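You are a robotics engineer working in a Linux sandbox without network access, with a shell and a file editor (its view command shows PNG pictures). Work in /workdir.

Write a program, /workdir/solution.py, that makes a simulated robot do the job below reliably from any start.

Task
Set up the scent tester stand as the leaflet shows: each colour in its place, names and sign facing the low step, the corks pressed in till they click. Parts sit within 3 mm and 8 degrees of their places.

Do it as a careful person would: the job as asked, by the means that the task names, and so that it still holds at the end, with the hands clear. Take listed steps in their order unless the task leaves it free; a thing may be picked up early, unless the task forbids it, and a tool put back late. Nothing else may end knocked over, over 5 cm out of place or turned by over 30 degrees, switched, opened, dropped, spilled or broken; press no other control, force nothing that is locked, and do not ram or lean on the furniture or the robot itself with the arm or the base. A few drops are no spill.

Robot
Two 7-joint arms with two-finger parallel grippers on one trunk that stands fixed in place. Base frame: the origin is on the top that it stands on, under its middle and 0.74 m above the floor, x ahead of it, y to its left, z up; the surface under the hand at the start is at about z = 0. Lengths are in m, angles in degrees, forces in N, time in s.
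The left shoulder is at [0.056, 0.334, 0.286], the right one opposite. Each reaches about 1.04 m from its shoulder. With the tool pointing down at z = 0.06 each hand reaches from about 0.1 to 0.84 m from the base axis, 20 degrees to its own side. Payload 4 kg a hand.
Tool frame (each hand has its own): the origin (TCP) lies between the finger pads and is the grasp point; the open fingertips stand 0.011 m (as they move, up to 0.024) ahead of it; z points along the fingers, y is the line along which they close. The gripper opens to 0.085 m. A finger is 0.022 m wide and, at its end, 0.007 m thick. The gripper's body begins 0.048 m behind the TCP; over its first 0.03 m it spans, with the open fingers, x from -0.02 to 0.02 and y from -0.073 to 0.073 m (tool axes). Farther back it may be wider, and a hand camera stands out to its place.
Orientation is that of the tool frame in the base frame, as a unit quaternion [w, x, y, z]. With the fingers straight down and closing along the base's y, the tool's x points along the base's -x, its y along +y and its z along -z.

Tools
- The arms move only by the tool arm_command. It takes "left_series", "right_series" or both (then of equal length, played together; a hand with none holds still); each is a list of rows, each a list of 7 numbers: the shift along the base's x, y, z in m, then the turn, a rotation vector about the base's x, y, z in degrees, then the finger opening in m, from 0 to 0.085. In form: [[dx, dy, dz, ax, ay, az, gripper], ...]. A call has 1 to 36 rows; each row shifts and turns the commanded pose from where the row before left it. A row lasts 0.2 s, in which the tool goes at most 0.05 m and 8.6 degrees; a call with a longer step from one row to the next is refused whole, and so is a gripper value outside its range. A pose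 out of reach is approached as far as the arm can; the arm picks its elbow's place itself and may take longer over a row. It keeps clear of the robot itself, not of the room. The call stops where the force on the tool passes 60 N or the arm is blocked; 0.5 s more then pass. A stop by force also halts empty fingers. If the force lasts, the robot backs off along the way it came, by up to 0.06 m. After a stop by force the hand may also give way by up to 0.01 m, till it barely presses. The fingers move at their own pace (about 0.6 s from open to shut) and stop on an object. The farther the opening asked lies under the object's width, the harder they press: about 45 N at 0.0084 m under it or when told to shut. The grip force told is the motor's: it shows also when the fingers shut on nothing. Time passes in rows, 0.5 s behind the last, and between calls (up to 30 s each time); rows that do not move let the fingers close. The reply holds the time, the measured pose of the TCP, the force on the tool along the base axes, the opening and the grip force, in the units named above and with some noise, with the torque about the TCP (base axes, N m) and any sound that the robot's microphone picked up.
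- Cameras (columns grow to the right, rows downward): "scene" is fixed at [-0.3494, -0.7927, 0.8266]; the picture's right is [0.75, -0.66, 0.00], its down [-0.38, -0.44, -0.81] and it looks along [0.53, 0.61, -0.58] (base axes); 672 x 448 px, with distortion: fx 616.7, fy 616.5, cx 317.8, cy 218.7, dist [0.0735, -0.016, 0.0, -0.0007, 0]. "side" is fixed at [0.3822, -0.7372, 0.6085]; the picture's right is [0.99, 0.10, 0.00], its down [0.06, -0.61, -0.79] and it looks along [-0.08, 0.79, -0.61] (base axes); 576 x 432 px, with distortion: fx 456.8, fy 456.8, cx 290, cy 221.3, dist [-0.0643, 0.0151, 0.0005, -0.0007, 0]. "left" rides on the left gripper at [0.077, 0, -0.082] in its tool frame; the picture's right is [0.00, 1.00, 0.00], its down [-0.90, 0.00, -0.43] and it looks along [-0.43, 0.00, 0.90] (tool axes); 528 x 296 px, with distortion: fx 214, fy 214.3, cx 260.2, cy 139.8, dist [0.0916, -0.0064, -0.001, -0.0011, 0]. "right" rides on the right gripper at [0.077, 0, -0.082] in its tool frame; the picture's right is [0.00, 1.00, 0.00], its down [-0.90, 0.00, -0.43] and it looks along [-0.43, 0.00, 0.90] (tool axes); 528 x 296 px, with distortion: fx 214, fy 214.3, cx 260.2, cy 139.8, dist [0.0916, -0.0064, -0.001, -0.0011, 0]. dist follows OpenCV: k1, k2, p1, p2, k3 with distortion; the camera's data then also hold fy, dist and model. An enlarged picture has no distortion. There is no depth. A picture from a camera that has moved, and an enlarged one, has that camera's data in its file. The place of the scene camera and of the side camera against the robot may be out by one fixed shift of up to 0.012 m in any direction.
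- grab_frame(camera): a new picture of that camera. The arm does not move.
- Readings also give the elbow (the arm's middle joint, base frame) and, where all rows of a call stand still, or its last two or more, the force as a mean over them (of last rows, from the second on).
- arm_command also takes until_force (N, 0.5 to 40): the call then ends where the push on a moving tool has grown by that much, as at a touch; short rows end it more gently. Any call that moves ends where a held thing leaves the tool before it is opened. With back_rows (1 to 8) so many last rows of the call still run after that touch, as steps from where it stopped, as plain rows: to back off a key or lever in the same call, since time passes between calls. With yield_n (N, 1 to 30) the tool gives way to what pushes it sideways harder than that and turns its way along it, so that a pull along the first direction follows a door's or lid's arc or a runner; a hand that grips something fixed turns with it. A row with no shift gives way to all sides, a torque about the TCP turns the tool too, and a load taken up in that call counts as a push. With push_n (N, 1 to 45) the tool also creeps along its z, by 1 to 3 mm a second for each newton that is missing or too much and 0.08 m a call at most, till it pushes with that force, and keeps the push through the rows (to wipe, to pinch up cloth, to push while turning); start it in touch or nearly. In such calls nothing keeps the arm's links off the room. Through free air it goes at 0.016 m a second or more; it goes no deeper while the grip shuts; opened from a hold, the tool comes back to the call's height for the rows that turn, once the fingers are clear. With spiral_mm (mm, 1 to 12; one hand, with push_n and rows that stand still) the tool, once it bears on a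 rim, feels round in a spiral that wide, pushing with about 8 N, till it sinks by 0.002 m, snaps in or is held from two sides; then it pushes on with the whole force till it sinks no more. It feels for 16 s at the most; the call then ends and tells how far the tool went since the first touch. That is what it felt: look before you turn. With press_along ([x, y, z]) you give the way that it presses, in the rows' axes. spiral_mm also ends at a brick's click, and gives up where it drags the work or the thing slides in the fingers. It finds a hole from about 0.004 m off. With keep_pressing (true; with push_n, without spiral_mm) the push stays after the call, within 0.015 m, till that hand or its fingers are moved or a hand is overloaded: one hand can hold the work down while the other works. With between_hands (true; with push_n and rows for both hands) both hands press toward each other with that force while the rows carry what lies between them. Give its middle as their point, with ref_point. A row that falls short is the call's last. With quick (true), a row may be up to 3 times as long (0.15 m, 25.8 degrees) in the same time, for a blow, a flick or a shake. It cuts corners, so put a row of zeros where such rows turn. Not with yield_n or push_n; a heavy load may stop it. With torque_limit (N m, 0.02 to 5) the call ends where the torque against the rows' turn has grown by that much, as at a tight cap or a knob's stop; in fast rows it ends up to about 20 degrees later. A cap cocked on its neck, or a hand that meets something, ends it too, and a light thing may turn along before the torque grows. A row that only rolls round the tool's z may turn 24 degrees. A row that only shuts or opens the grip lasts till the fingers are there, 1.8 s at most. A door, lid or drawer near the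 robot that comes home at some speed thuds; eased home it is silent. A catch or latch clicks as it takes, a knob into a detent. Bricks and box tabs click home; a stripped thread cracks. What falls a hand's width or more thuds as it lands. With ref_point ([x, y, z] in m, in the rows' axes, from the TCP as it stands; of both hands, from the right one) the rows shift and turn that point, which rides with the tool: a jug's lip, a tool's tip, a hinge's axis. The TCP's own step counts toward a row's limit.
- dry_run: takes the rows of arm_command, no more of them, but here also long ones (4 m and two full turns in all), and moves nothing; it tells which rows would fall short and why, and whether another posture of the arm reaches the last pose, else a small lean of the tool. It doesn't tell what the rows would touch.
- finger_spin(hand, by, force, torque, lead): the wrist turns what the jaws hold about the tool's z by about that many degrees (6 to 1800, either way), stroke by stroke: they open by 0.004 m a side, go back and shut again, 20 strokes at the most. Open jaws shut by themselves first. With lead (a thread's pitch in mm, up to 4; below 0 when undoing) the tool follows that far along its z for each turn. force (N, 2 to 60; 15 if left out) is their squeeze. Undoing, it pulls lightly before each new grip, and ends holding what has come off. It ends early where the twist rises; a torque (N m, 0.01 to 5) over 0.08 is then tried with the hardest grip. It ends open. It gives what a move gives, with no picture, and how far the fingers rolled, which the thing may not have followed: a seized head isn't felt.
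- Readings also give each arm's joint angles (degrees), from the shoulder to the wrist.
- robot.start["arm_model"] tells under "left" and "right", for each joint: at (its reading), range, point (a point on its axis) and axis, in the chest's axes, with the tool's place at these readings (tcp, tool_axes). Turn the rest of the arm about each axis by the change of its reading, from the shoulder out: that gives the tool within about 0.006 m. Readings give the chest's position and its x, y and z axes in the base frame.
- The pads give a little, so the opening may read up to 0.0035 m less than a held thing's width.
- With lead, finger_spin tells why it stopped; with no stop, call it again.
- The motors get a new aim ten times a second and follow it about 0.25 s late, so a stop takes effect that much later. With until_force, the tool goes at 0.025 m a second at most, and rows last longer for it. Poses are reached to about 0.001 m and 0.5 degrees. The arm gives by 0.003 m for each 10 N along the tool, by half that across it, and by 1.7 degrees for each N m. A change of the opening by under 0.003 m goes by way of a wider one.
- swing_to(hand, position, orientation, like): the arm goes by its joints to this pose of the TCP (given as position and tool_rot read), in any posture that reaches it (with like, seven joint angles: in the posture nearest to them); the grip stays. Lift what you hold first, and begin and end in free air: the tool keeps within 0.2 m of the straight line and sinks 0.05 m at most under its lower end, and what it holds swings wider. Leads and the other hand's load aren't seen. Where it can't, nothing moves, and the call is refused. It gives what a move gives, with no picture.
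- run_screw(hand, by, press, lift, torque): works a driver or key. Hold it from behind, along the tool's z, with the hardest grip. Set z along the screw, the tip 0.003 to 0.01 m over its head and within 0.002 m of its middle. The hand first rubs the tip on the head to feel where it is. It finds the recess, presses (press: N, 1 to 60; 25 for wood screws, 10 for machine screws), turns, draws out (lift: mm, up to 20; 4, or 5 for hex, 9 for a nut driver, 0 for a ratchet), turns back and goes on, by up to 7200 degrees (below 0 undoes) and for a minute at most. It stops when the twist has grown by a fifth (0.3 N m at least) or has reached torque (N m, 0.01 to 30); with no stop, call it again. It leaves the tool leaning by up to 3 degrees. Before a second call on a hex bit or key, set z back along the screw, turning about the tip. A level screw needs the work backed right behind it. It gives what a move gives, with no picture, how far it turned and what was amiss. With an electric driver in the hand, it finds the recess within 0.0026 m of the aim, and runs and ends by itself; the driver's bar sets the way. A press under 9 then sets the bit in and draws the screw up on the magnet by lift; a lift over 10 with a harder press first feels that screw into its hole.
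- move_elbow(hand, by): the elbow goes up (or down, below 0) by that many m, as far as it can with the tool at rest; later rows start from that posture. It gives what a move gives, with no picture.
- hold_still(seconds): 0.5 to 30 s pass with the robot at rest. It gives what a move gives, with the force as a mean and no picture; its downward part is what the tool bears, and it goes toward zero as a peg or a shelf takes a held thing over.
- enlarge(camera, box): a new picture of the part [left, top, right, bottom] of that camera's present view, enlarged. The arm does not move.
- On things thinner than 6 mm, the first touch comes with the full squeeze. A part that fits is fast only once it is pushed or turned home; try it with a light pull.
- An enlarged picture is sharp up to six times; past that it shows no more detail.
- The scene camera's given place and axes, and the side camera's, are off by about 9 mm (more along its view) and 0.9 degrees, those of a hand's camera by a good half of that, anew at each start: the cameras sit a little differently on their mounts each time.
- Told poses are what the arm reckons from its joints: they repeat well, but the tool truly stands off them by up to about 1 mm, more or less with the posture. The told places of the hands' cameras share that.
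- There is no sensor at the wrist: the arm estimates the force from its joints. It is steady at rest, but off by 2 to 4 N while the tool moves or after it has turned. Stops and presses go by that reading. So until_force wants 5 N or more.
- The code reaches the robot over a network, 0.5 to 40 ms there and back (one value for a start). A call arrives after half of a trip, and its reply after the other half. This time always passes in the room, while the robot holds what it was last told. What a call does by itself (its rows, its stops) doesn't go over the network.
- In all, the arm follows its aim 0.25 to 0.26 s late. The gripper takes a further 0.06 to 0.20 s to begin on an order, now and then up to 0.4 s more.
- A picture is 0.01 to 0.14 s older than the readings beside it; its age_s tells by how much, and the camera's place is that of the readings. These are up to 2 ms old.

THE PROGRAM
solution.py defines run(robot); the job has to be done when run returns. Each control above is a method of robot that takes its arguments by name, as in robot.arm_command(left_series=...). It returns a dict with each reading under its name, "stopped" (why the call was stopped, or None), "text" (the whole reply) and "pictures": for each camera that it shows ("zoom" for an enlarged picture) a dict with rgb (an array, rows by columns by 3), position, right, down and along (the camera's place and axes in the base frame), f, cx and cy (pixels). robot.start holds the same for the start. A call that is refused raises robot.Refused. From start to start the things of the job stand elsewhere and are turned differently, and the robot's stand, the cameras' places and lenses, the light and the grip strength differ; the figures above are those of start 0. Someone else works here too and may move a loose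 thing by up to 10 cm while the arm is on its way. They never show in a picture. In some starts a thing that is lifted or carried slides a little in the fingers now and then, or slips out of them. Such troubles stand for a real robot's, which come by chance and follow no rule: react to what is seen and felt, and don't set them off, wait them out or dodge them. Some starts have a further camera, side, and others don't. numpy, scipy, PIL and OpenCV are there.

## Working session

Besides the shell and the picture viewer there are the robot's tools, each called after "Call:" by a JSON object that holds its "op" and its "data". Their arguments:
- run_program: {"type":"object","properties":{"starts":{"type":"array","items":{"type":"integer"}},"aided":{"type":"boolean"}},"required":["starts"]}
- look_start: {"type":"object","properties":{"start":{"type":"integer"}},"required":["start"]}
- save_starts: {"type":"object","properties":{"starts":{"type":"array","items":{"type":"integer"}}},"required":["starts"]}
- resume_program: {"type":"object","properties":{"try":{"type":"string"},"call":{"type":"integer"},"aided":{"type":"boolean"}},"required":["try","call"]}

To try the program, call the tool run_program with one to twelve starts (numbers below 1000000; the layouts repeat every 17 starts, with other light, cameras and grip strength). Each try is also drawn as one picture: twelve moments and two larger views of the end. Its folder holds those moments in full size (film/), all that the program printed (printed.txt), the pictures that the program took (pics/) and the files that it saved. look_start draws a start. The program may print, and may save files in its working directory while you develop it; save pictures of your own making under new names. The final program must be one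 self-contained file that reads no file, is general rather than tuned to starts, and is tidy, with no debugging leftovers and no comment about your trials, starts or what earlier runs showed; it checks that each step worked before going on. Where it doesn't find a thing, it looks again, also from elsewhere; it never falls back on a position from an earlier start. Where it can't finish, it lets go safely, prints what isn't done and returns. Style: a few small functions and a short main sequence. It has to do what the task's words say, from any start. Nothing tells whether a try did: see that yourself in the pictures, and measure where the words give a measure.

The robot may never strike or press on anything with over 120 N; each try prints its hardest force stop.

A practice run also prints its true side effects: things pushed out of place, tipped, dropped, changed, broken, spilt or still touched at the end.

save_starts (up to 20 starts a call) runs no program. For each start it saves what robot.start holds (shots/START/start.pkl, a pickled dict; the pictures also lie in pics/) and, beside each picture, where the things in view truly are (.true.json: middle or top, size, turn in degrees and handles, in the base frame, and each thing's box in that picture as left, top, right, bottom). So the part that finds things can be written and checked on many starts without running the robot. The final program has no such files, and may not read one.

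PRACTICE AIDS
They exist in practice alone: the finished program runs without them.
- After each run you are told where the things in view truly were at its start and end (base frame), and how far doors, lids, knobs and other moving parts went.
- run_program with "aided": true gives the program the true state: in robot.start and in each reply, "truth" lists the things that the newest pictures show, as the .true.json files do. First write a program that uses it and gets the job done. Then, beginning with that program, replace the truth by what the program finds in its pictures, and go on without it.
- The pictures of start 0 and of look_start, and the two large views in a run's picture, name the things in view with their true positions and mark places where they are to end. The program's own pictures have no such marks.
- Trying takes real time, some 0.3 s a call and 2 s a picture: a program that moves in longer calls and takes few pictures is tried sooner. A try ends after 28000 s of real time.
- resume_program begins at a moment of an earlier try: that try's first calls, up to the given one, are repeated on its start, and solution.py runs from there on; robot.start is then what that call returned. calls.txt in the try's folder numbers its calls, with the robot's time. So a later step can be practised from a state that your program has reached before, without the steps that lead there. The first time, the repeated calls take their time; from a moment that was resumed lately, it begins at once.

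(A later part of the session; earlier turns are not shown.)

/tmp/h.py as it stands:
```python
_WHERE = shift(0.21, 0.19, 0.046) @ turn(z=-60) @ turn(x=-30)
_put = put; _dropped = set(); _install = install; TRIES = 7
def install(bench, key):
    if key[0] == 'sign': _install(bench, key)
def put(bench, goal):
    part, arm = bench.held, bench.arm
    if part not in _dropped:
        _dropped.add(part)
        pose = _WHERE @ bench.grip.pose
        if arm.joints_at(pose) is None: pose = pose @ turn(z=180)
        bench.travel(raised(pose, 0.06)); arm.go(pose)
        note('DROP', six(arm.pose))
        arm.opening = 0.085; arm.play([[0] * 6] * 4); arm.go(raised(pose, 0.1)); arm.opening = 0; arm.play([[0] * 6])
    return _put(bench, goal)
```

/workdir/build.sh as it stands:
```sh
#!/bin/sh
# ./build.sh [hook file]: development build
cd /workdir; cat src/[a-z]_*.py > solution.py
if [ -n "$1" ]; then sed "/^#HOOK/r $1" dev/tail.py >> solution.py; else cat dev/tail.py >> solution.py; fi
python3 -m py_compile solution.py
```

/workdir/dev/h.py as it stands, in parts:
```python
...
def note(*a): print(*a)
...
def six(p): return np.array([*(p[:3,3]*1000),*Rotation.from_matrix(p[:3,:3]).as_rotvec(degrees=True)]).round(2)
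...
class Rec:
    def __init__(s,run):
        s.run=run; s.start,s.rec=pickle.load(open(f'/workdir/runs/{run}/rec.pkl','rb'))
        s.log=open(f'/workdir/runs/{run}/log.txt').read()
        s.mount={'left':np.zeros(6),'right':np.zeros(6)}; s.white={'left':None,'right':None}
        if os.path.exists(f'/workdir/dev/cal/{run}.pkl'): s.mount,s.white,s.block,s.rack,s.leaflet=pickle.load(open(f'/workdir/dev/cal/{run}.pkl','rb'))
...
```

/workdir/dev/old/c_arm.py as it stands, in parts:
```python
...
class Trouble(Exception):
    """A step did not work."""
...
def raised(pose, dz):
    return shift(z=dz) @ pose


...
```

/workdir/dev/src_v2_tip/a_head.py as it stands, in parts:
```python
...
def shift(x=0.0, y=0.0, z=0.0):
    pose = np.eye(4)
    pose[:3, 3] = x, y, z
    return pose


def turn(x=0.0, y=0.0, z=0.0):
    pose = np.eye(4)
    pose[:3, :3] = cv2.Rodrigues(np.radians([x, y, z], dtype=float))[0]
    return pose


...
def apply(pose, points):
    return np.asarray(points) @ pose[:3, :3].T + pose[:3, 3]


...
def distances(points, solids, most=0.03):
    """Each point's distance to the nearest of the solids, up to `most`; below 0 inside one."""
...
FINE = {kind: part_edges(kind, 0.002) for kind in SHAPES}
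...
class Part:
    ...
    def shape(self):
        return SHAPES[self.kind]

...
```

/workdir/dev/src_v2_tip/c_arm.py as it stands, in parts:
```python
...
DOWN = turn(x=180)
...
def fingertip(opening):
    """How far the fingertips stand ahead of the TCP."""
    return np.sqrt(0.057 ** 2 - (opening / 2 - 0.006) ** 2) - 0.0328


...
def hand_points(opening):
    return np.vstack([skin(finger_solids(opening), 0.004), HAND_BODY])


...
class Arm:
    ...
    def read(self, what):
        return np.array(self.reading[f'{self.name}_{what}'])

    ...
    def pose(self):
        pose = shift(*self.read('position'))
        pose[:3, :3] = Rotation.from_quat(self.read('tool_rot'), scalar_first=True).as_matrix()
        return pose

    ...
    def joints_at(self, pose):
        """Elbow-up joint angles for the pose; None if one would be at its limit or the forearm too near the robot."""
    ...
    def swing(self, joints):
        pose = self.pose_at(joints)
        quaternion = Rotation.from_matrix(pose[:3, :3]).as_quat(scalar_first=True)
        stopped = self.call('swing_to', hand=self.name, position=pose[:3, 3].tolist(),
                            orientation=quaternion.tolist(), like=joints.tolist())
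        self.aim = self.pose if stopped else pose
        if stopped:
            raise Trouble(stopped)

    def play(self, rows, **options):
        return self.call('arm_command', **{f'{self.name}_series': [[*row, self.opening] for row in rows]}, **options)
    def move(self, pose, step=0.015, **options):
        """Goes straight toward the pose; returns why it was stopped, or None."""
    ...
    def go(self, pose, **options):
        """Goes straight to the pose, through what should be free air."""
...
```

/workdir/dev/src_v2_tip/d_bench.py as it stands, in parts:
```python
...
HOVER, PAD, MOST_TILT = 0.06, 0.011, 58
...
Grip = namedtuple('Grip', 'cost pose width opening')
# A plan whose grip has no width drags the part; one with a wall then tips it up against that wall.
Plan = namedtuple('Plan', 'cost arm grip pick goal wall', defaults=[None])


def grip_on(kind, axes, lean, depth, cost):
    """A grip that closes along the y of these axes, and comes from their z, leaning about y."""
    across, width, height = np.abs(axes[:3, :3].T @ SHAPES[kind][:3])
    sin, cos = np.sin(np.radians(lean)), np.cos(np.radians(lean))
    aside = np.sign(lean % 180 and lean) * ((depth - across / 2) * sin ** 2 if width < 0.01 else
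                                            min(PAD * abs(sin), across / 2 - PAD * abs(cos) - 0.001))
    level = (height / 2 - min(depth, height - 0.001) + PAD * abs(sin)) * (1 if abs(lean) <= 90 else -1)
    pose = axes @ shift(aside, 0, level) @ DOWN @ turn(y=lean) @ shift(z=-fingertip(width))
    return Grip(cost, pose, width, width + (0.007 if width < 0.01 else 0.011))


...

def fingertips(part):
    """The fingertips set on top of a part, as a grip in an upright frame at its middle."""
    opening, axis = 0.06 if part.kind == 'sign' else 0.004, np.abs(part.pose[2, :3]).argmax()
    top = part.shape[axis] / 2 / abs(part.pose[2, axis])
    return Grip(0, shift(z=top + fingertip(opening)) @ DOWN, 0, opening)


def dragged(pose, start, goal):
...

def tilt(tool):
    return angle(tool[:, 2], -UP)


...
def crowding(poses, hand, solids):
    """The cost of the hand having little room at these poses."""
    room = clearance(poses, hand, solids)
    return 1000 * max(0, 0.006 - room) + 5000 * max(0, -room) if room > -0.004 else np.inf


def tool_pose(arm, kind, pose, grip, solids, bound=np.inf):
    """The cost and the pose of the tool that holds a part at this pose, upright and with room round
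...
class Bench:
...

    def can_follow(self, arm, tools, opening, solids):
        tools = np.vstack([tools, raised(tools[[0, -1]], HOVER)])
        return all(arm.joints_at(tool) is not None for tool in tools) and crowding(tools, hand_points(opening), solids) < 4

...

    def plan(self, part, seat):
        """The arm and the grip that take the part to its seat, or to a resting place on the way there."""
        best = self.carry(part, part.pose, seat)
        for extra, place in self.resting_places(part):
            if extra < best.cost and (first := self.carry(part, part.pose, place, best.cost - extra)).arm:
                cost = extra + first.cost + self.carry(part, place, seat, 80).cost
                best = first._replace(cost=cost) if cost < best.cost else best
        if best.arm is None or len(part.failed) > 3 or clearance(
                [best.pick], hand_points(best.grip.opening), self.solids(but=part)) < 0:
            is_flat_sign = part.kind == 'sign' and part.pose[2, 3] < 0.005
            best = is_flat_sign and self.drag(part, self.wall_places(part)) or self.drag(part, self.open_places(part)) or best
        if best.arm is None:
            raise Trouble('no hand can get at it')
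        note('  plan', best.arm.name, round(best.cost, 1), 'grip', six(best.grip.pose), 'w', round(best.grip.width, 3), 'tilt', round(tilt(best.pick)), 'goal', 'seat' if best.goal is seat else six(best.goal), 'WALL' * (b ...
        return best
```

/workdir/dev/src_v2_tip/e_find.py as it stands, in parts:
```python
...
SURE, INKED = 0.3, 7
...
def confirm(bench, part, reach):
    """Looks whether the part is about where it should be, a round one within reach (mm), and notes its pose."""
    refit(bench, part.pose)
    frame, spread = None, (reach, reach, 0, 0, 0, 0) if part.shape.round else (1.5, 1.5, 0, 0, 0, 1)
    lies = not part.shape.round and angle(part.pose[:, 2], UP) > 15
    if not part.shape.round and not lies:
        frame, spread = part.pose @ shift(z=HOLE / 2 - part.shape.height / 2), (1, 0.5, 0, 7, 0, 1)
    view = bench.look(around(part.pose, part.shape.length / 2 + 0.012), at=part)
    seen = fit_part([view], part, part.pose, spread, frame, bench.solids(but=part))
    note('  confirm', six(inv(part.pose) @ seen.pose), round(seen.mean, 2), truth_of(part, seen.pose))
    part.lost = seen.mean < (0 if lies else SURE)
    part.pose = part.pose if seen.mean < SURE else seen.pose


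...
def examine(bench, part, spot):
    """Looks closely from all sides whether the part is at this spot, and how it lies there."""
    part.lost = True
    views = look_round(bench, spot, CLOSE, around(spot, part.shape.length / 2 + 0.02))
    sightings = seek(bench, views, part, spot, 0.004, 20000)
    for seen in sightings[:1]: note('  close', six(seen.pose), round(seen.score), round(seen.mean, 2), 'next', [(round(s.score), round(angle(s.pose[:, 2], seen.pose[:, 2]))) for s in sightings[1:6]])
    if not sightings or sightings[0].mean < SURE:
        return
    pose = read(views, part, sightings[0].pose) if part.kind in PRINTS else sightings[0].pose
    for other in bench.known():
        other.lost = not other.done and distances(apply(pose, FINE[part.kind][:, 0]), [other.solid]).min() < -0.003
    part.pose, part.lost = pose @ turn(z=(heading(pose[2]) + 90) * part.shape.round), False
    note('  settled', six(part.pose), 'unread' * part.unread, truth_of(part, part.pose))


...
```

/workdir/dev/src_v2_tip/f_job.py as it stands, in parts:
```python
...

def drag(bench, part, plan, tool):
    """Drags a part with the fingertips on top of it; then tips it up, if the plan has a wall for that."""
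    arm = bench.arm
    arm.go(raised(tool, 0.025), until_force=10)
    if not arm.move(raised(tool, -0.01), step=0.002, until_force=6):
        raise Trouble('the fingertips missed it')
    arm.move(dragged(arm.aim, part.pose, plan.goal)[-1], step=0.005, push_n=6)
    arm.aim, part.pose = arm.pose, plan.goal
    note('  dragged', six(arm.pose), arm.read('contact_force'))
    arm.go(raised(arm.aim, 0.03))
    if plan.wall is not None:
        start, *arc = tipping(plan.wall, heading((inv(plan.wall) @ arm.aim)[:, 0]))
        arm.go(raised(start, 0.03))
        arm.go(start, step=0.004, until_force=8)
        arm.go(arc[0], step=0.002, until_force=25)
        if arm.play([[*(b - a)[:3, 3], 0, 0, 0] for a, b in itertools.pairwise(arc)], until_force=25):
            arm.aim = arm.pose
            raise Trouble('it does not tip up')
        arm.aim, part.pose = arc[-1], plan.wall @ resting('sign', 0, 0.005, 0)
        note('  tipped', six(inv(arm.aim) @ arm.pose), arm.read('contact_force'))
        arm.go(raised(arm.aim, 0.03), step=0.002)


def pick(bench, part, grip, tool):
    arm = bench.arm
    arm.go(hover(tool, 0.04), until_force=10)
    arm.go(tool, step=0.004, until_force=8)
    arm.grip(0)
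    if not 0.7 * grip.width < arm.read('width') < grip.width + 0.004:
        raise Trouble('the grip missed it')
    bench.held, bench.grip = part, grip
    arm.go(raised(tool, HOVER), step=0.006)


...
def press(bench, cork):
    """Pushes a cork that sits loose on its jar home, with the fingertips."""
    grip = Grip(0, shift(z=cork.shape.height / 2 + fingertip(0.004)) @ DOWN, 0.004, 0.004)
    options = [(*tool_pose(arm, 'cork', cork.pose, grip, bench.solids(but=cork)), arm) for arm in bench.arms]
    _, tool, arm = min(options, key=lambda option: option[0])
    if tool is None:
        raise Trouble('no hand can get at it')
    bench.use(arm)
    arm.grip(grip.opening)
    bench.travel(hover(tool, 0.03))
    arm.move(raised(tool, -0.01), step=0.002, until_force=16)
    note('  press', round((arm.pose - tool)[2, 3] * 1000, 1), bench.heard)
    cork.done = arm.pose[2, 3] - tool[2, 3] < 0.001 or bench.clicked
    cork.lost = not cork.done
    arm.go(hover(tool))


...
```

```bash
cd /workdir && grep -H -A3 "  close" runs/*/log.txt | grep -E "close|settled" | sed 's/runs\///; s/\/log.txt//; s/  */ /g' | cut -c1-170 | grep -v "^00[0-8]" | awk '/close/{printf "%s ", $1; for(i=1;i<=NF;i++) if($i=="next"){printf "%s %s ", $(i-2), $(i-1)}; print ""}' | awk '{print $3}' | sort -n | tr '\n' ' '
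```

```text
-0.11 -0.08 -0.08 -0.07          0.33 0.35 0.4 0.43 0.44 0.45 0.46 0.47 0.49 0.49 0.5 0.5 0.5 0.51 0.51 0.51 0.52 0.52 0.52 0.53 0.53 0.53 0.55 0.55 0.55 0.56 0.56 0.56 0.57 0.58 0.58 0.59 0.6 0.6 0.6 0.6 0.6 0.61 0.61 0.62 0.63 0.64 0.64 0.65 0.65 0.65 0.65 0.65 0.66 0.66 0.67 0.67 0.67 0.67 0.68 0.68 0.68 0.68 0.69 0.69 0.69 0.69 0.69 0.69 0.69 0.69 0.69 0.69 0.7 0.7 0.7 0.7 0.7 0.7 0.71 0.71 0.72 0.72 0.72 0.72 0.72 0.72 0.72 0.72 0.72 0.72 0.72 0.73 0.73 0.73 0.73 0.73 0.74 0.74 0.74 0.74 0.74 0.74 0.75 0.75 0.75 0.75 0.75 0.76 0.76 0.77 0.77 0.77 0.77 0.77 0.77 0.77 0.77 0.78 0.78 0.78 0.78 0.79 0.79 0.79 0.79 0.8 0.8 0.8 0.8 0.8 0.8 0.8 0.8 0.8 0.8 0.8 0.8 0.8 0.81 0.81 0.81 
```

```bash
cd /workdir && python3 - <<'EOF'
import re
def edit(path, old, new):
    s = open(path).read()
    assert s.count(old) == 1, (path, old[:60], s.count(old))
    open(path, 'w').write(s.replace(old, new))
def cut(path, start, end, new=''):
    s = open(path).read()
    i = s.index(start); j = s.index(end, i)
    open(path, 'w').write(s[:i] + new + s[j:])
d = 'src/d_bench.py'
edit(d, """# A plan whose grip has no width drags the part; one with a wall then tips it up against that wall.
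Plan = namedtuple('Plan', 'cost arm grip pick goal wall', defaults=[None])
""", """# A plan whose grip has no width drags the part instead of carrying it.
Plan = namedtuple('Plan', 'cost arm grip pick goal')
""")
cut(d, "def fingertips(part):", "def tilt(tool):", '''def fingertips(part):
    """The nearly shut fingertips set on top of a part, as a grip in an upright frame at its middle."""
    axis = np.abs(part.pose[2, :3]).argmax()
    return Grip(0, shift(z=part.shape[axis] / 2 / abs(part.pose[2, axis]) + fingertip(0.004)) @ DOWN, 0, 0.004)


''')
cut(d, "    def can_follow(self", "    def plan(self", '''    def open_ways(self, part):
        """Yields the shifts by which a part can slide freely to where it has more room, the best first."""
        solids, points = self.solids(but=part), apply(part.pose, FINE[part.kind][:, 0])

        def room(way):
            return distances(points + way, solids, most=0.06).min()

        ways = [turn(z=yaw)[:3, 0] * far for yaw in range(0, 360, 15) for far in (0.025, 0.05, 0.09)]
        for way in sorted(ways, key=lambda way: norm(way) / 8 - room(way)):
            (x, y, _), rooms = part.pose[:3, 3] + way, [room(way * share) for share in np.linspace(0, 1, 12)]
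            if 0.1 < x < 0.6 and abs(y) < 0.5 and rooms[-1] > rooms[0] + 0.004 and min(rooms) > np.clip(rooms[0], -0.003, 0.003) - 0.001:
                yield way

    def drag(self, part):
        """The plan that drags the part out into the open, or None."""
        solids, grip = self.solids(but=part), fingertips(part)
        for way, arm, yaw in itertools.product(self.open_ways(part), self.arms, range(0, 360, 30)):
            tool = shift(*part.pose[:3, 3]) @ turn(z=yaw) @ grip.pose
            tools = [raised(step, dz) for step in np.linspace(tool, shift(*way) @ tool, 8) for dz in (0, HOVER)]
            if all(arm.joints_at(step) is not None for step in tools) and crowding(tools, hand_points(grip.opening), solids) < 4:
                return Plan(0, arm, grip, tool, shift(*way) @ part.pose)
        return None

''')
cut(d, "            is_flat_sign =", "        if best.arm is None:\n            raise", "            best = self.drag(part) or best\n")
edit(d, ", 'WALL' * (best.wall is not None))", ")")
edit(d, "    return Grip(cost, pose, width, width + (0.007 if width < 0.01 else 0.011))", "    return Grip(cost, pose, width, width + (0.007 if width < 0.01 and kind == 'plaque' else 0.011))")
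f = 'src/f_job.py'
cut(f, "def drag(bench", "def pick(bench", '''def drag(bench, part, plan, tool):
    """Drags a part along with the fingertips on top of it."""
    arm = bench.arm
    arm.go(raised(tool, 0.025), until_force=10)
    if not arm.move(raised(tool, -0.01), step=0.002, until_force=6):
        raise Trouble('the fingertips missed it')
    arm.move(plan.goal @ inv(part.pose) @ arm.aim, step=0.005, push_n=6)
    arm.aim = arm.pose
    note('  dragged', six(arm.pose), arm.read('contact_force'))
    part.pose, part.lost, part.failed = plan.goal, True, ()
    arm.go(raised(arm.aim, 0.03))


''')
edit(f, """            drag(bench, part, plan, tool)
            part.failed, part.lost = (), True
""", """            drag(bench, part, plan, tool)
""")
edit(f, """    grip = Grip(0, shift(z=cork.shape.height / 2 + fingertip(0.004)) @ DOWN, 0.004, 0.004)
    options = [(*tool_pose(arm, 'cork', cork.pose, grip, bench.solids(but=cork)), arm) for arm in bench.arms]
""", """    grip, middle = fingertips(cork), shift(*cork.pose[:3, 3])
    options = [(*tool_pose(arm, 'cork', middle, grip, bench.solids(but=cork)), arm) for arm in bench.arms]
""")
e = 'src/e_find.py'
edit(e, "    part.pose = part.pose if seen.mean < SURE else seen.pose\n", "    if seen.mean > SURE and frame is None:\n        part.pose = seen.pose\n")
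edit(e, "    if not sightings or sightings[0].mean < SURE:\n", "    if not sightings or sightings[0].mean < 1.25 * SURE:\n")
c = 'src/c_arm.py'
edit(c, """        if stopped:
            raise Trouble(stopped)

    def play""", """        if stopped:
            raise Trouble('the arm met something')

    def play""")
edit(c, """            if stopped:
                raise Trouble(stopped)
            self.aim""", """            if stopped:
                raise Trouble('the hand was stopped on its way')
            self.aim""")
EOF
grep -n "1.25 \* SURE" -B3 -A3 src/e_find.py; cat dev/plan_test.py; cat dev/h.py; cat dev/hook_drop.py
```

```text
235-    views = look_round(bench, spot, CLOSE, around(spot, part.shape.length / 2 + 0.02))
236-    sightings = seek(bench, views, part, spot, 0.004, 20000)
237-    for seen in sightings[:1]: note('  close', six(seen.pose), round(seen.score), round(seen.mean, 2), 'next', [(round(s.score), round(angle(s.pose[:, 2], seen.pose[:, 2]))) for s in sightings[1:6]])
238:    if not sightings or sightings[0].mean < 1.25 * SURE:
239-        return
240-    pose = read(views, part, sightings[0].pose) if part.kind in PRINTS else sightings[0].pose
241-    for other in bench.known():
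exec(open('/workdir/dev/h.py').read())
def bench_of(R):
    m=Mosaic(R.survey()); b=Bench(R); b.block.pose,b.rack.pose,b.leaflet.pose=R.block,R.rack,R.leaflet
    found=find_plates(m,R.rack)|find_round(m,b.solids())
    for kind, colour in SEATS:
        key = kind, 'tan' if kind == 'cork' else colour
        b.parts.append(Part(*key, found[key].pop(0)) if found.get(key) else Part(*key, MIDDLE, lost=True))
    b.arm=b.arms[1]
    return b
notes=[]
def note(*a): notes.append(a)
if __name__=='__main__':
  for run in sys.argv[1:]:
    R=Rec(run); b=bench_of(R); print('=====',run); sw=0
    for key in SEATS:
        seat=b.block.pose@SEATS[key]
        p=min([p for p in b.parts if not p.done and p.kind==key[0] and p.colour in (key[1],'tan')],key=lambda p:gap(p.pose,seat))
        for k in range(4):
            t=time.time()
            try: pl=b.plan(p,seat)
            except Trouble as e: print(key,xyy(p.pose),e,'!!!!!!'); break
            sw+=pl.arm is not b.arm; b.arm=pl.arm
            if pl.cost>5 or time.time()-t>3: print(key,xyy(p.pose)[:2],*notes[-1],round(time.time()-t,1))
            p.pose=pl.goal
            if pl.goal is seat: break
        p.pose=seat; p.done=True
    print('switches',sw)
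# offline harness: execs the sources, loads recorded calls
import pickle,sys,glob,os,time,re
sys.path.insert(0,'/workdir')
for f in sorted(glob.glob('/workdir/src/[a-z]_*.py')): exec(compile(open(f).read(),f,'exec'))
from dev.io_ import save,tile
np.set_printoptions(precision=2,suppress=True,linewidth=200)
def note(*a): print(*a)
def xyy(p): return np.array([*(p[:3,3]*1000),heading(p[:,0])]).round(2)
def six(p): return np.array([*(p[:3,3]*1000),*Rotation.from_matrix(p[:3,:3]).as_rotvec(degrees=True)]).round(2)
def runs(*pre): return sorted(os.path.basename(d) for p in pre for d in glob.glob(f'/workdir/runs/{p}_*'))
class Rec:
    def __init__(s,run):
        s.run=run; s.start,s.rec=pickle.load(open(f'/workdir/runs/{run}/rec.pkl','rb'))
        s.log=open(f'/workdir/runs/{run}/log.txt').read()
        s.mount={'left':np.zeros(6),'right':np.zeros(6)}; s.white={'left':None,'right':None}
        if os.path.exists(f'/workdir/dev/cal/{run}.pkl'): s.mount,s.white,s.block,s.rack,s.leaflet=pickle.load(open(f'/workdir/dev/cal/{run}.pkl','rb'))
    def reading(s,n):
        for k in range(n-1,-1,-1):
            if isinstance(s.rec[k][2],dict) and 'left_position' in s.rec[k][2]: return s.rec[k][2]
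        return s.start
    def truth(s,n):
        d={t['name']:t for t in s.start.get('truth') or []}
        for _,_,r in s.rec[:n]:
            if isinstance(r,dict): d.update({t['name']:t for t in r.get('truth') or []})
        return d
    def cam(s,n): return s.rec[n-1][1]['camera']
    def arm(s,n,name=None):
        a=Arm(s,name or s.cam(n),[]); a.reading=s.reading(n); return a
    def view(s,n):
        name,kw,r=s.rec[n-1]; p=dict(list(r['pictures'].values())[0]); p['rgb']=cv2.imdecode(p['rgb'],1)
        a=s.arm(n); w=s.white[a.name]
        v=View(p,a.pose,s.mount[a.name],w if w is not None or name=='grab_frame' else np.ones(3)*150)
        return v.hide([apply(a.pose,q) for q in finger_solids(float(a.read('width')))],0)
    def pics(s): return [i+1 for i,(n,kw,r) in enumerate(s.rec) if n in('enlarge','grab_frame')]
    def survey(s): return [s.view(n) for n in s.pics() if s.rec[n-1][0]=='grab_frame'][:8]
def draw(v,model,pose=None,k=2,col=(0,255,0),im=None):
    if im is None: im=cv2.resize(v.rgb,None,fx=k,fy=k,interpolation=cv2.INTER_CUBIC).clip(0,255).astype(np.uint8)
    if pose is not None: model=placed(pose,model)
    model=model[visible(model,v.pose[:3,3])]
    for p,sn in zip(v.project(model[:,0]),v.shows(model[:,0])):
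        if sn: cv2.circle(im,tuple((((p+.5)*k-.5)*16).astype(int).tolist()),14,col,-1,cv2.LINE_AA,4)
    return im
KINDS={'scent tester':'jar','name plaque':'plaque','tester sign':'sign','steel shaker':'shaker','tester cork':'cork'}
def name_of(kind,colour):
    return {'plaque': f'{colour} name plaque', 'jar': f'{colour} scent tester', 'sign': 'tester sign', 'shaker': 'steel shaker','cork':'tester cork'}.get(kind)
def colour_for(kind,colour): return {'cork':'tan','sign':None,'shaker':None}.get(kind,colour)
def true_pose(t): return shift(*t['centre'])@turn(z=t['yaw'])
def truth_of(part,pose): return ''
def bench_at(run,n):
    R=Rec(run); st=eval([l.split(' ',1)[1] for l in open(f'/workdir/runs/{run}/states.txt') if l.split(' ',1)[0]==str(n)][-1])
    R.start={**R.start,**R.reading(n)}; b=Bench(R)
    for a,(m,w,o) in zip(b.arms,st['arms']):
        a.mount,a.white,a.opening=np.array(m),np.array(w,np.float32),o; R.mount[a.name],R.white[a.name]=a.mount,a.white
    b.arm=b.arms[st['arm']]
    for f,p in zip((b.block,b.rack,b.leaflet),st['fixtures']): f.pose=np.array(p)
    b.parts=[Part(k,c,np.array(p),l,u,d) for k,c,p,l,u,d in st['parts']]
    b.R,b.key=R,st['key']; b.seat=b.block.pose@SEATS[b.key]
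    b.part=min([p for p in b.parts if not p.done and p.kind==b.key[0] and p.colour in (b.key[1],'tan')],key=lambda p:gap(p.pose,b.seat))
    return b
# development only: lets parts fall on purpose, to practise the recovery
_put = put; _dropped = set(); _rng = [None]
_all = dict(SEATS); _install = install; TRIES = 9
def install(bench, key):
    if key in _KEEP:
        try: _install(bench, key)
        except Trouble as t: print('FAILED', key, t); raise
def put(bench, goal):
    part, arm = bench.held, bench.arm
    if _rng[0] is None: _rng[0] = np.random.default_rng(int(abs(bench.arms[0].robot.start['left_position'][1]) * 1e4) + _SEED)
    rng = _rng[0]
    if part not in _dropped and part.kind in _DROP:
        _dropped.add(part)
        tool = tool_pose(arm, part.kind, goal, bench.grip, bench.solids())[1]
        share = rng.choice([0, 0, 0.3, 0.6, 1])
        pose = (raised(tool, HOVER) if share > 0.5 else arm.aim).copy()
        pose[:3, 3] = arm.aim[:3, 3] * (1 - share) + raised(tool, HOVER)[:3, 3] * share + (*rng.normal(0, 0.01, 2), 0.02 * (0 < share < 1))
        pose = pose @ turn(*rng.normal(0, 8, 2))
        if arm.joints_at(pose) is not None and clearance([pose], bench.body(), bench.solids()) > 0.008: bench.travel(pose)
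        note('DROP', share, six(arm.pose))
        arm.opening = 0.085; arm.play([[0] * 6] * 4); arm.opening = 0; arm.play([[0] * 6])
    return _put(bench, goal)
```

```bash
cd /workdir && grep -H -B1 -A3 -E "  close .* 0\.(3[0-9]?|4[0-9]?) next" runs/01*/log.txt | grep -E "close|settled" | sed 's/runs\///; s/\/log.txt//; s/  */ /g' | cut -c1-190
```

```text
014_start0:274 close [346.74 60.12 53.61 120.74 122.24 12.03] 195 0.44 next [(157, 11), (152, 14), (99, 90), (60, 11), (40, 128)]
014_start0-274 settled [346.74 60.12 53.61 8.87 -8.61 -88.99] | T [ 0.7 -0.9 0.6] tilt 11/7 yaw -89/-90.0
014_start0:619 close [290.27 290.12 2.5 -55.59 87.25 -87.25] 247 0.49 next [(225, 0)]
014_start0-619 settled [290.27 290.12 2.5 55.59 -87.25 -87.25] unread | T [ 0.3 0.1 -0.5] tilt 90/90 yaw -115/-115.0
014_start0:689 close [290.66 290.57 2.5 -79.3 -50.61 50.61] 247 0.49 next [(239, 3)]
014_start0-689 settled [290.66 290.57 2.5 55.64 -87.19 -87.19] unread | T [ 0.7 0.6 -0.5] tilt 90/90 yaw -115/-115.0
014_start0:732 close [289.09 290.5 2.5 56.97 -85.69 -85.69] 226 0.45 next [(226, 4)]
014_start0-732 settled [289.09 290.5 2.5 56.97 -85.69 -85.69] unread | T [ 0.1 -0.5 -0.5] tilt 90/90 yaw -113/-113.0
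014_start0:772 close [289.25 291.01 2.5 57.07 -85.57 -85.57] 233 0.46 next [(215, 0)]
014_start0-772 settled [289.25 291.01 2.5 57.07 -85.57 -85.57] unread | T [ 0.3 0. -0.5] tilt 90/90 yaw -113/-113.0
014_start0:812 close [288.95 290.73 2.5 57.05 -85.6 -85.6 ] 217 0.43 next [(212, 2)]
014_start0-812 settled [288.95 290.73 2.5 57.05 -85.6 -85.6 ] unread | T [-0.1 -0.3 -0.5] tilt 90/90 yaw -113/-113.0
014_start11:323 close [311.48 219.64 23.54 0. 0. 98.88] 201 0.4 next [(201, 0), (181, 3), (94, 8), (27, 90)]
014_start11-323 settled [311.48 219.64 23.54 -0. 0. -81.12] | T [ 0.5 -0.4 0.5] tilt 0/0 yaw -81/-81.0
014_start11:794 close [ 296.36 -102. 25.99 -10.72 43.97 170.51] 163 0.35 next [(145, 30), (81, 174), (69, 150)]
014_start11-794 settled [ 296.36 -102. 25.99 -29.61 -3.07 11.58] 
017_start9:157 close [378.26 137.7 52.65 121.5 132.81 0. ] 215 0.47 next [(209, 2), (116, 91), (84, 90)]
017_start9-157 settled [378.26 137.7 52.65 121.5 132.81 0. ] | T [-0.7 -0.3 -0.4] tilt 180/180 yaw 95/95.0
018_start2:122 close [332.26 266.66 39.49 -50.53 -6.62 5.72] 396 0.33 next [(278, 39), (240, 39), (211, 32), (193, 139), (188, 39)]
018_start2-122 settled [332.26 266.66 39.49 -50.53 -6.62 5.72] | T [1.3 6.7 9.5] tilt 51/50 yaw 8/6.0
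```

```bash
cd /workdir && sed -i 's/sightings\[0\].mean < 1.25 \* SURE/sightings[0].mean < SURE/' src/e_find.py && ./build.sh && python3 -m pyflakes solution.py 2>/dev/null; time python3 dev/plan_test.py $(ls runs | grep -E "^(009|011|012)" | head -19) 2>&1 | cut -c1-200 | tail -70
```

```text
===== 012_start0
('plaque', 'blue') [396.3  308.25]   plan left 8.3 grip [  0.     0.    29.09 180.     0.     0.  ] w 0.005 tilt 0 goal seat 0.1
('plaque', 'yellow') [379.69 250.59]   plan left 6.4 grip [  0.     0.    29.09 180.     0.     0.  ] w 0.005 tilt 0 goal seat 0.1
('plaque', 'purple') [412.91 365.9 ]   plan left 6.3 grip [  0.     0.    29.09 180.     0.     0.  ] w 0.005 tilt 0 goal seat 0.1
('jar', 'black') [ 168. -334.]   plan left 7.2 grip [  2.43   0.    21.49 179.01  -0.   -18.82] w 0.038 tilt 12 goal seat 0.5
('cork', 'purple') [ 254. -400.]   plan right 5.6 grip [  2.56   0.    24.09 179.01  -0.   -18.82] w 0.032 tilt 12 goal seat 1.0
switches 6
===== 012_start10
('plaque', 'blue') [383.2  306.81]   plan right 6.7 grip [ -0.    -0.    29.09   0.   180.     0.  ] w 0.005 tilt 0 goal seat 0.2
('plaque', 'yellow') [382.25 246.82]   plan left 6.0 grip [ -0.    -0.    29.09   0.   180.     0.  ] w 0.005 tilt 0 goal seat 0.2
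('plaque', 'purple') [384.16 366.81]   plan left 6.1 grip [ -0.    -0.    29.09   0.   180.     0.  ] w 0.005 tilt 0 goal seat 0.2
switches 6
===== 012_start12
('plaque', 'blue') [355.96 268.  ]   plan right 6.8 grip [ -0.    -0.    29.09   0.   180.     0.  ] w 0.005 tilt 0 goal seat 0.1
('plaque', 'yellow') [345.75 208.87]   plan right 6.8 grip [ -0.    -0.    29.09   0.   180.     0.  ] w 0.005 tilt 0 goal seat 0.2
('plaque', 'purple') [366.17 327.12]   plan left 8.4 grip [  0.     0.    29.09 180.     0.     0.  ] w 0.005 tilt 0 goal seat 0.1
('jar', 'green') [ 632. -294.]   plan right 6.1 grip [  2.43   0.    21.49 179.01  -0.   -18.82] w 0.038 tilt 12 goal seat 0.6
('jar', 'yellow') [ 148. -362.]   plan left 10.8 grip [  4.38   0.    22.17 176.69  -0.   -34.35] w 0.038 tilt 22 goal seat 0.8
('cork', 'black') [ 302. -386.]   plan right 5.1 grip [ -2.56   0.    24.09 179.01   0.    18.82] w 0.032 tilt 12 goal seat 1.1
switches 4
===== 012_start14
('plaque', 'blue') [290.76 302.87]   plan right 6.8 grip [ -0.    -0.    29.09   0.   180.     0.  ] w 0.005 tilt 0 goal seat 0.1
('plaque', 'yellow') [292.02 242.88]   plan right 6.7 grip [ -0.    -0.    29.09   0.   180.     0.  ] w 0.005 tilt 0 goal seat 0.2
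('plaque', 'purple') [289.51 362.85]   plan left 11.6 grip [ -5.44  -0.    30.85   0.   168.     0.  ] w 0.005 tilt 12 goal seat 0.2
switches 6
===== 012_start15
('plaque', 'red') [283.01 375.93]   plan right 7.7 grip [   5.44   -0.     30.85   -0.   -168.     -0.  ] w 0.005 tilt 12 goal seat 0.2
('plaque', 'blue') [349.22 423.27]   plan left 8.7 grip [ -0.    -0.    29.09   0.   180.     0.  ] w 0.005 tilt 0 goal seat 0.2
('plaque', 'yellow') [336.83 364.57]   plan left 12.5 grip [ -5.44  -0.    30.85   0.   168.     0.  ] w 0.005 tilt 12 goal seat 0.4
('plaque', 'purple') [361.61 481.98]   plan left 10.9 grip [-10.43  -0.    31.46   0.   158.     0.  ] w 0.005 tilt 22 goal seat 0.3
('jar', 'purple') [ 254. -202.]   plan right 6.7 grip [ -2.43   0.    21.49 179.01   0.    18.82] w 0.038 tilt 12 goal seat 1.8
('cork', 'green') [76. 78.]   plan right 5.7 grip [  2.56   0.    24.09 179.01  -0.   -18.82] w 0.032 tilt 12 goal seat 1.4
('shaker', None) [184. 434.]   plan right 6.9 grip [ -2.27   0.    21.72 179.01   0.    18.82] w 0.044 tilt 12 goal seat 1.0
switches 4
===== 012_start2
('plaque', 'blue') [321.67 353.69]   plan left 9.2 grip [ -0.    -0.    29.09   0.   180.     0.  ] w 0.005 tilt 0 goal seat 0.2
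('plaque', 'green') [259.24 405.91]   plan right 8.5 grip [   5.44   -0.     30.85   -0.   -168.     -0.  ] w 0.005 tilt 12 goal seat 0.2
('plaque', 'yellow') [329.58 294.21]   plan right 6.2 grip [ -0.    -0.    29.09   0.   180.     0.  ] w 0.005 tilt 0 goal seat 0.2
('plaque', 'purple') [313.76 413.16]   plan left 9.3 grip [ -0.    -0.    29.09   0.   180.     0.  ] w 0.005 tilt 0 goal seat 0.2
('jar', 'blue') [ 72. 214.]   plan right 6.7 grip [  2.43   0.    21.49 179.01  -0.   -18.82] w 0.038 tilt 12 goal seat 0.7
('cork', 'red') [100.  22.]   plan right 10.9 grip [ -4.61   0.    24.74 176.69   0.    34.35] w 0.032 tilt 22 goal seat 3.6
('cork', 'black') [  64. -224.]   plan left 5.3 grip [  2.56   0.    24.09 179.01  -0.   -18.82] w 0.032 tilt 12 goal seat 0.6
('cork', 'purple') [ 158. -290.]   plan left 5.1 grip [  2.56   0.    24.09 179.01  -0.   -18.82] w 0.032 tilt 12 goal seat 0.6
('shaker', None) [60. 84.]   plan right 5.0 grip [  0.     0.    29.91 180.     0.     0.  ] w 0.044 tilt 0 goal seat 1.1
switches 8
===== 012_start3
('plaque', 'blue') [350.91 266.86]   plan right 6.4 grip [ -0.    -0.    29.09   0.   180.     0.  ] w 0.005 tilt 0 goal seat 0.2
('plaque', 'yellow') [340.27 207.81]   plan right 6.3 grip [ -0.    -0.    29.09   0.   180.     0.  ] w 0.005 tilt 0 goal seat 0.2
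('plaque', 'purple') [361.55 325.91]   plan left 9.2 grip [ -0.    -0.    29.09   0.   180.     0.  ] w 0.005 tilt 0 goal seat 0.2
('jar', 'black') [ 666. -354.]   plan right 6.6 grip [  2.43   0.    21.49 179.01  -0.   -18.82] w 0.038 tilt 12 goal seat 0.5
('cork', 'black') [ 282. -354.]   plan right 5.5 grip [ -2.56   0.    24.09 179.01   0.    18.82] w 0.032 tilt 12 goal seat 0.8
switches 4
===== 012_start4
('plaque', 'blue') [391.63 366.41]   plan left 8.6 grip [ -0.    -0.    29.09   0.   180.     0.  ] w 0.005 tilt 0 goal seat 0.2
('plaque', 'yellow') [397.26 306.68]   plan left 6.4 grip [ -0.    -0.    29.09   0.   180.     0.  ] w 0.005 tilt 0 goal seat 0.2
('plaque', 'purple') [385.99 426.15]   plan left 6.6 grip [ -0.    -0.    29.09   0.   180.     0.  ] w 0.005 tilt 0 goal seat 0.1
switches 6
===== 012_start5
('plaque', 'blue') [437.65 270.95]   plan right 6.7 grip [ -0.    -0.    29.09   0.   180.     0.  ] w 0.005 tilt 0 goal seat 0.2
('plaque', 'yellow') [442.43 211.14]   plan left 6.7 grip [  0.     0.    29.09 180.     0.     0.  ] w 0.005 tilt 0 goal seat 0.2
('plaque', 'purple') [432.87 330.76]   plan left 6.6 grip [  0.     0.    29.09 180.     0.     0.  ] w 0.005 tilt 0 goal seat 0.1
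('jar', 'green') [ 158. -310.]   plan left 7.6 grip [  2.43   0.    21.49 179.01  -0.   -18.82] w 0.038 tilt 12 goal seat 0.6
switches 8
===== 012_start7
('plaque', 'blue') [437.83 401.16]   plan left 6.3 grip [ -0.    -0.    29.09   0.   180.     0.  ] w 0.005 tilt 0 goal seat 0.1
('plaque', 'yellow') [431.78 341.47]   plan left 6.1 grip [ -0.    -0.    29.09   0.   180.     0.  ] w 0.005 tilt 0 goal seat 0.2
('plaque', 'black') [383.11 406.7 ]   plan left 6.3 grip [   5.44   -0.     30.85   -0.   -168.     -0.  ] w 0.005 tilt 12 goal seat 0.2
('plaque', 'purple') [443.88 460.85]   plan left 6.2 grip [ -0.    -0.    29.09   0.   180.     0.  ] w 0.005 tilt 0 goal seat 0.1
('shaker', None) [164. 310.]   plan right 6.9 grip [  2.27   0.    21.72 179.01  -0.   -18.82] w 0.044 tilt 12 goal seat 1.0
switches 6
real	4m14.083s
user	4m8.220s
sys	0m6.952s
```

Call:
{"op": "run_program", "data": {"starts": [18,21,22,23], "aided": true}}

```text
start 18: the program ran to its end; ended at 965 s after 586 calls; force stops 0; side effects: none; picture: runs/021_start18/film.png
truly, at the start (base frame, m): stepped tester block middle [0.352, 0.035, 0.023], turned -92.0 degrees; red scent tester middle [0.354, -0.409, 0.019], turned -171.0 degrees; red name plaque middle [0.293, 0.284, 0.023], turned -100.0 degrees; blue scent tester middle [0.306, -0.28, 0.019], turned 68.0 degrees; blue name plaque middle [0.358, 0.333, 0.023], turned -100.0 degrees; green scent tester middle [0.467, -0.367, 0.019], turned 113.0 degrees; green name plaque middle [0.315, 0.402, 0.023], turned -100.0 degrees; yellow scent tester middle [0.184, -0.068, 0.019], turned 125.0 degrees; yellow name plaque middle [0.348, 0.274, 0.023], turned -100.0 degrees; black scent tester middle [0.452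, -0.177, 0.019], turned -121.0 degrees; black name plaque middle [0.304, 0.343, 0.023], turned -100.0 degrees; purple scent tester middle [0.376, -0.332, 0.019], turned -118.0 degrees; purple name plaque middle [0.369, 0.392, 0.023], turned -100.0 degrees; tester sign middle [0.412, 0.323, 0.051], turned -100.0 degrees; steel shaker middle [0.197, 0.093, 0.024], turned -14.0 degrees; tester cork middle [0.257, -0.344, 0.01], turned 61.0 degrees
truly, at the end (base frame, m): stepped tester block middle [0.352, 0.035, 0.023], turned -92.0 degrees; red scent tester middle [0.398, 0.127, 0.055], turned -129.0 degrees; red name plaque middle [0.358, 0.128, 0.053], turned -93.0 degrees; blue scent tester middle [0.396, 0.064, 0.055], turned 110.0 degrees; blue name plaque middle [0.355, 0.066, 0.053], turned -92.0 degrees; green scent tester middle [0.394, 0.002, 0.055], turned 166.0 degrees; green name plaque middle [0.353, 0.003, 0.053], turned -92.0 degrees; yellow scent tester middle [0.392, -0.059, 0.055], turned 85.0 degrees; yellow name plaque middle [0.352, -0.058, 0.053], turned -92.0 degrees; black scent tester middle [0.313, 0.114, 0.031], turned -79.0 degrees; black name plaque middle [0.274, 0.115, 0.029], turned -93.0 degrees; purple scent tester middle [0.308, -0.041, 0.031], turned -76.0 degrees; purple name plaque middle [0.268, -0.04, 0.029], turned -92.0 degrees; tester sign middle [0.433, 0.032, 0.081], turned -92.0 degrees; steel shaker middle [0.305, 0.037, 0.036], turned -46.0 degrees; tester cork middle [0.308, -0.041, 0.053], turned 75.0 degrees

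start 21: the program ran to its end; ended at 861 s after 545 calls; force stops 0; side effects: none; picture: runs/021_start21/film.png
truly, at the start (base frame, m): stepped tester block middle [0.382, 0.095, 0.023], turned -174.0 degrees; red scent tester middle [0.212, -0.065, 0.019], turned -123.0 degrees; red name plaque middle [0.342, 0.302, 0.023], turned -85.0 degrees; blue scent tester middle [0.592, -0.282, 0.019], turned 87.0 degrees; blue name plaque middle [0.391, 0.366, 0.023], turned -85.0 degrees; green scent tester middle [0.285, -0.269, 0.019], turned 56.0 degrees; green name plaque middle [0.331, 0.421, 0.023], turned -85.0 degrees; yellow scent tester middle [0.1, -0.19, 0.019], turned 97.0 degrees; yellow name plaque middle [0.397, 0.307, 0.023], turned -85.0 degrees; black scent tester middle [0.145, 0.006, 0.019], turned 16.0 degrees; black name plaque middle [0.336, 0.361, 0.023], turned -85.0 degrees; purple scent tester middle [0.433, -0.133, 0.019], turned -110.0 degrees; purple name plaque middle [0.386, 0.426, 0.023], turned -85.0 degrees; tester sign middle [0.446, 0.372, 0.051], turned -85.0 degrees; steel shaker middle [0.229, 0.323, 0.024], turned -165.0 degrees; tester cork middle [0.483, -0.378, 0.01], turned -13.0 degrees
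truly, at the end (base frame, m): stepped tester block middle [0.382, 0.095, 0.023], turned -174.0 degrees; red scent tester middle [0.479, 0.063, 0.055], turned -30.0 degrees; red name plaque middle [0.475, 0.102, 0.053], turned -174.0 degrees; blue scent tester middle [0.417, 0.056, 0.055], turned 153.0 degrees; blue name plaque middle [0.413, 0.095, 0.053], turned -174.0 degrees; green scent tester middle [0.356, 0.049, 0.055], turned 77.0 degrees; green name plaque middle [0.351, 0.088, 0.053], turned -174.0 degrees; yellow scent tester middle [0.294, 0.043, 0.055], turned 88.0 degrees; yellow name plaque middle [0.289, 0.082, 0.053], turned -174.0 degrees; black scent tester middle [0.455, 0.145, 0.031], turned 126.0 degrees; black name plaque middle [0.451, 0.184, 0.029], turned -174.0 degrees; purple scent tester middle [0.3, 0.128, 0.031], turned -89.0 degrees; purple name plaque middle [0.295, 0.167, 0.029], turned -174.0 degrees; tester sign middle [0.391, 0.015, 0.081], turned -174.0 degrees; steel shaker middle [0.377, 0.142, 0.036], turned -174.0 degrees; tester cork middle [0.3, 0.128, 0.053], turned 55.0 degrees

start 22: the program ran to its end; ended at 1029 s after 610 calls; force stops 0; side effects: none; picture: runs/021_start22/film.png
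truly, at the start (base frame, m): stepped tester block middle [0.331, 0.006, 0.023], turned -87.0 degrees; red scent tester middle [0.389, -0.402, 0.019], turned 9.0 degrees; red name plaque middle [0.387, 0.206, 0.023], turned -86.0 degrees; blue scent tester middle [0.424, -0.258, 0.019], turned 89.0 degrees; blue name plaque middle [0.437, 0.27, 0.023], turned -86.0 degrees; green scent tester middle [0.159, -0.311, 0.019], turned -119.0 degrees; green name plaque middle [0.378, 0.326, 0.023], turned -86.0 degrees; yellow scent tester middle [0.226, -0.168, 0.019], turned 161.0 degrees; yellow name plaque middle [0.442, 0.211, 0.023], turned -86.0 degrees; black scent tester middle [0.569, -0.254, 0.019], turned 108.0 degrees; black name plaque middle [0.383, 0.266, 0.023], turned -86.0 degrees; purple scent tester middle [0.317, 0.181, 0.019], turned 118.0 degrees; purple name plaque middle [0.433, 0.33, 0.023], turned -86.0 degrees; tester sign middle [0.492, 0.275, 0.051], turned -86.0 degrees; steel shaker middle [0.252, 0.324, 0.024], turned 3.0 degrees; tester cork middle [0.395, -0.188, 0.01], turned -95.0 degrees
truly, at the end (base frame, m): stepped tester block middle [0.331, 0.005, 0.023], turned -86.0 degrees; red scent tester middle [0.368, 0.1, 0.055], turned 57.0 degrees; red name plaque middle [0.328, 0.099, 0.053], turned -86.0 degrees; blue scent tester middle [0.372, 0.039, 0.055], turned 137.0 degrees; blue name plaque middle [0.332, 0.036, 0.053], turned -86.0 degrees; green scent tester middle [0.376, -0.023, 0.055], turned -146.0 degrees; green name plaque middle [0.336, -0.026, 0.053], turned -87.0 degrees; yellow scent tester middle [0.38, -0.086, 0.055], turned -165.0 degrees; yellow name plaque middle [0.339, -0.088, 0.053], turned -87.0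 degrees; black scent tester middle [0.286, 0.08, 0.031], turned 111.0 degrees; black name plaque middle [0.246, 0.077, 0.029], turned -87.0 degrees; purple scent tester middle [0.295, -0.075, 0.031], turned 107.0 degrees; purple name plaque middle [0.255, -0.079, 0.029], turned -87.0 degrees; tester sign middle [0.412, 0.01, 0.081], turned -87.0 degrees; steel shaker middle [0.284, 0.002, 0.036], turned -38.0 degrees; tester cork middle [0.372, 0.039, 0.077], turned -61.0 degrees

start 23: the program ran to its end; ended at 919 s after 570 calls; force stops 0; side effects: none; picture: runs/021_start23/film.png
truly, at the start (base frame, m): stepped tester block middle [0.213, 0.026, 0.023], turned -91.0 degrees; red scent tester middle [0.155, -0.165, 0.019], turned 169.0 degrees; red name plaque middle [0.204, 0.227, 0.023], turned -82.0 degrees; blue scent tester middle [0.304, -0.288, 0.019], turned 10.0 degrees; blue name plaque middle [0.25, 0.294, 0.023], turned -82.0 degrees; green scent tester middle [0.189, -0.249, 0.019], turned -74.0 degrees; green name plaque middle [0.186, 0.346, 0.023], turned -82.0 degrees; yellow scent tester middle [0.153, -0.33, 0.019], turned -90.0 degrees; yellow name plaque middle [0.258, 0.235, 0.023], turned -82.0 degrees; black scent tester middle [0.01, -0.248, 0.019], turned 69.0 degrees; black name plaque middle [0.195, 0.286, 0.023], turned -82.0 degrees; purple scent tester middle [0.37, -0.428, 0.019], turned 15.0 degrees; purple name plaque middle [0.241, 0.354, 0.023], turned -82.0 degrees; tester sign middle [0.304, 0.302, 0.051], turned -82.0 degrees; steel shaker middle [0.064, 0.229, 0.024], turned 67.0 degrees; tester cork middle [0.367, 0.103, 0.01], turned -77.0 degrees
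truly, at the end (base frame, m): stepped tester block middle [0.213, 0.026, 0.023], turned -91.0 degrees; red scent tester middle [0.258, 0.119, 0.055], turned -131.0 degrees; red name plaque middle [0.218, 0.119, 0.053], turned -91.0 degrees; blue scent tester middle [0.256, 0.056, 0.055], turned 23.0 degrees; blue name plaque middle [0.217, 0.057, 0.053], turned -91.0 degrees; green scent tester middle [0.255, -0.006, 0.055], turned -45.0 degrees; green name plaque middle [0.215, -0.005, 0.053], turned -91.0 degrees; yellow scent tester middle [0.254, -0.067, 0.055], turned -121.0 degrees; yellow name plaque middle [0.214, -0.067, 0.053], turned -91.0 degrees; black scent tester middle [0.173, 0.105, 0.031], turned -68.0 degrees; black name plaque middle [0.134, 0.106, 0.029], turned -91.0 degrees; purple scent tester middle [0.17, -0.051, 0.031], turned 44.0 degrees; purple name plaque middle [0.13, -0.051, 0.029], turned -91.0 degrees; tester sign middle [0.293, 0.025, 0.081], turned -91.0 degrees; steel shaker middle [0.166, 0.027, 0.036], turned 111.0 degrees; tester cork middle [0.258, 0.119, 0.077], turned -63.0 degrees
```

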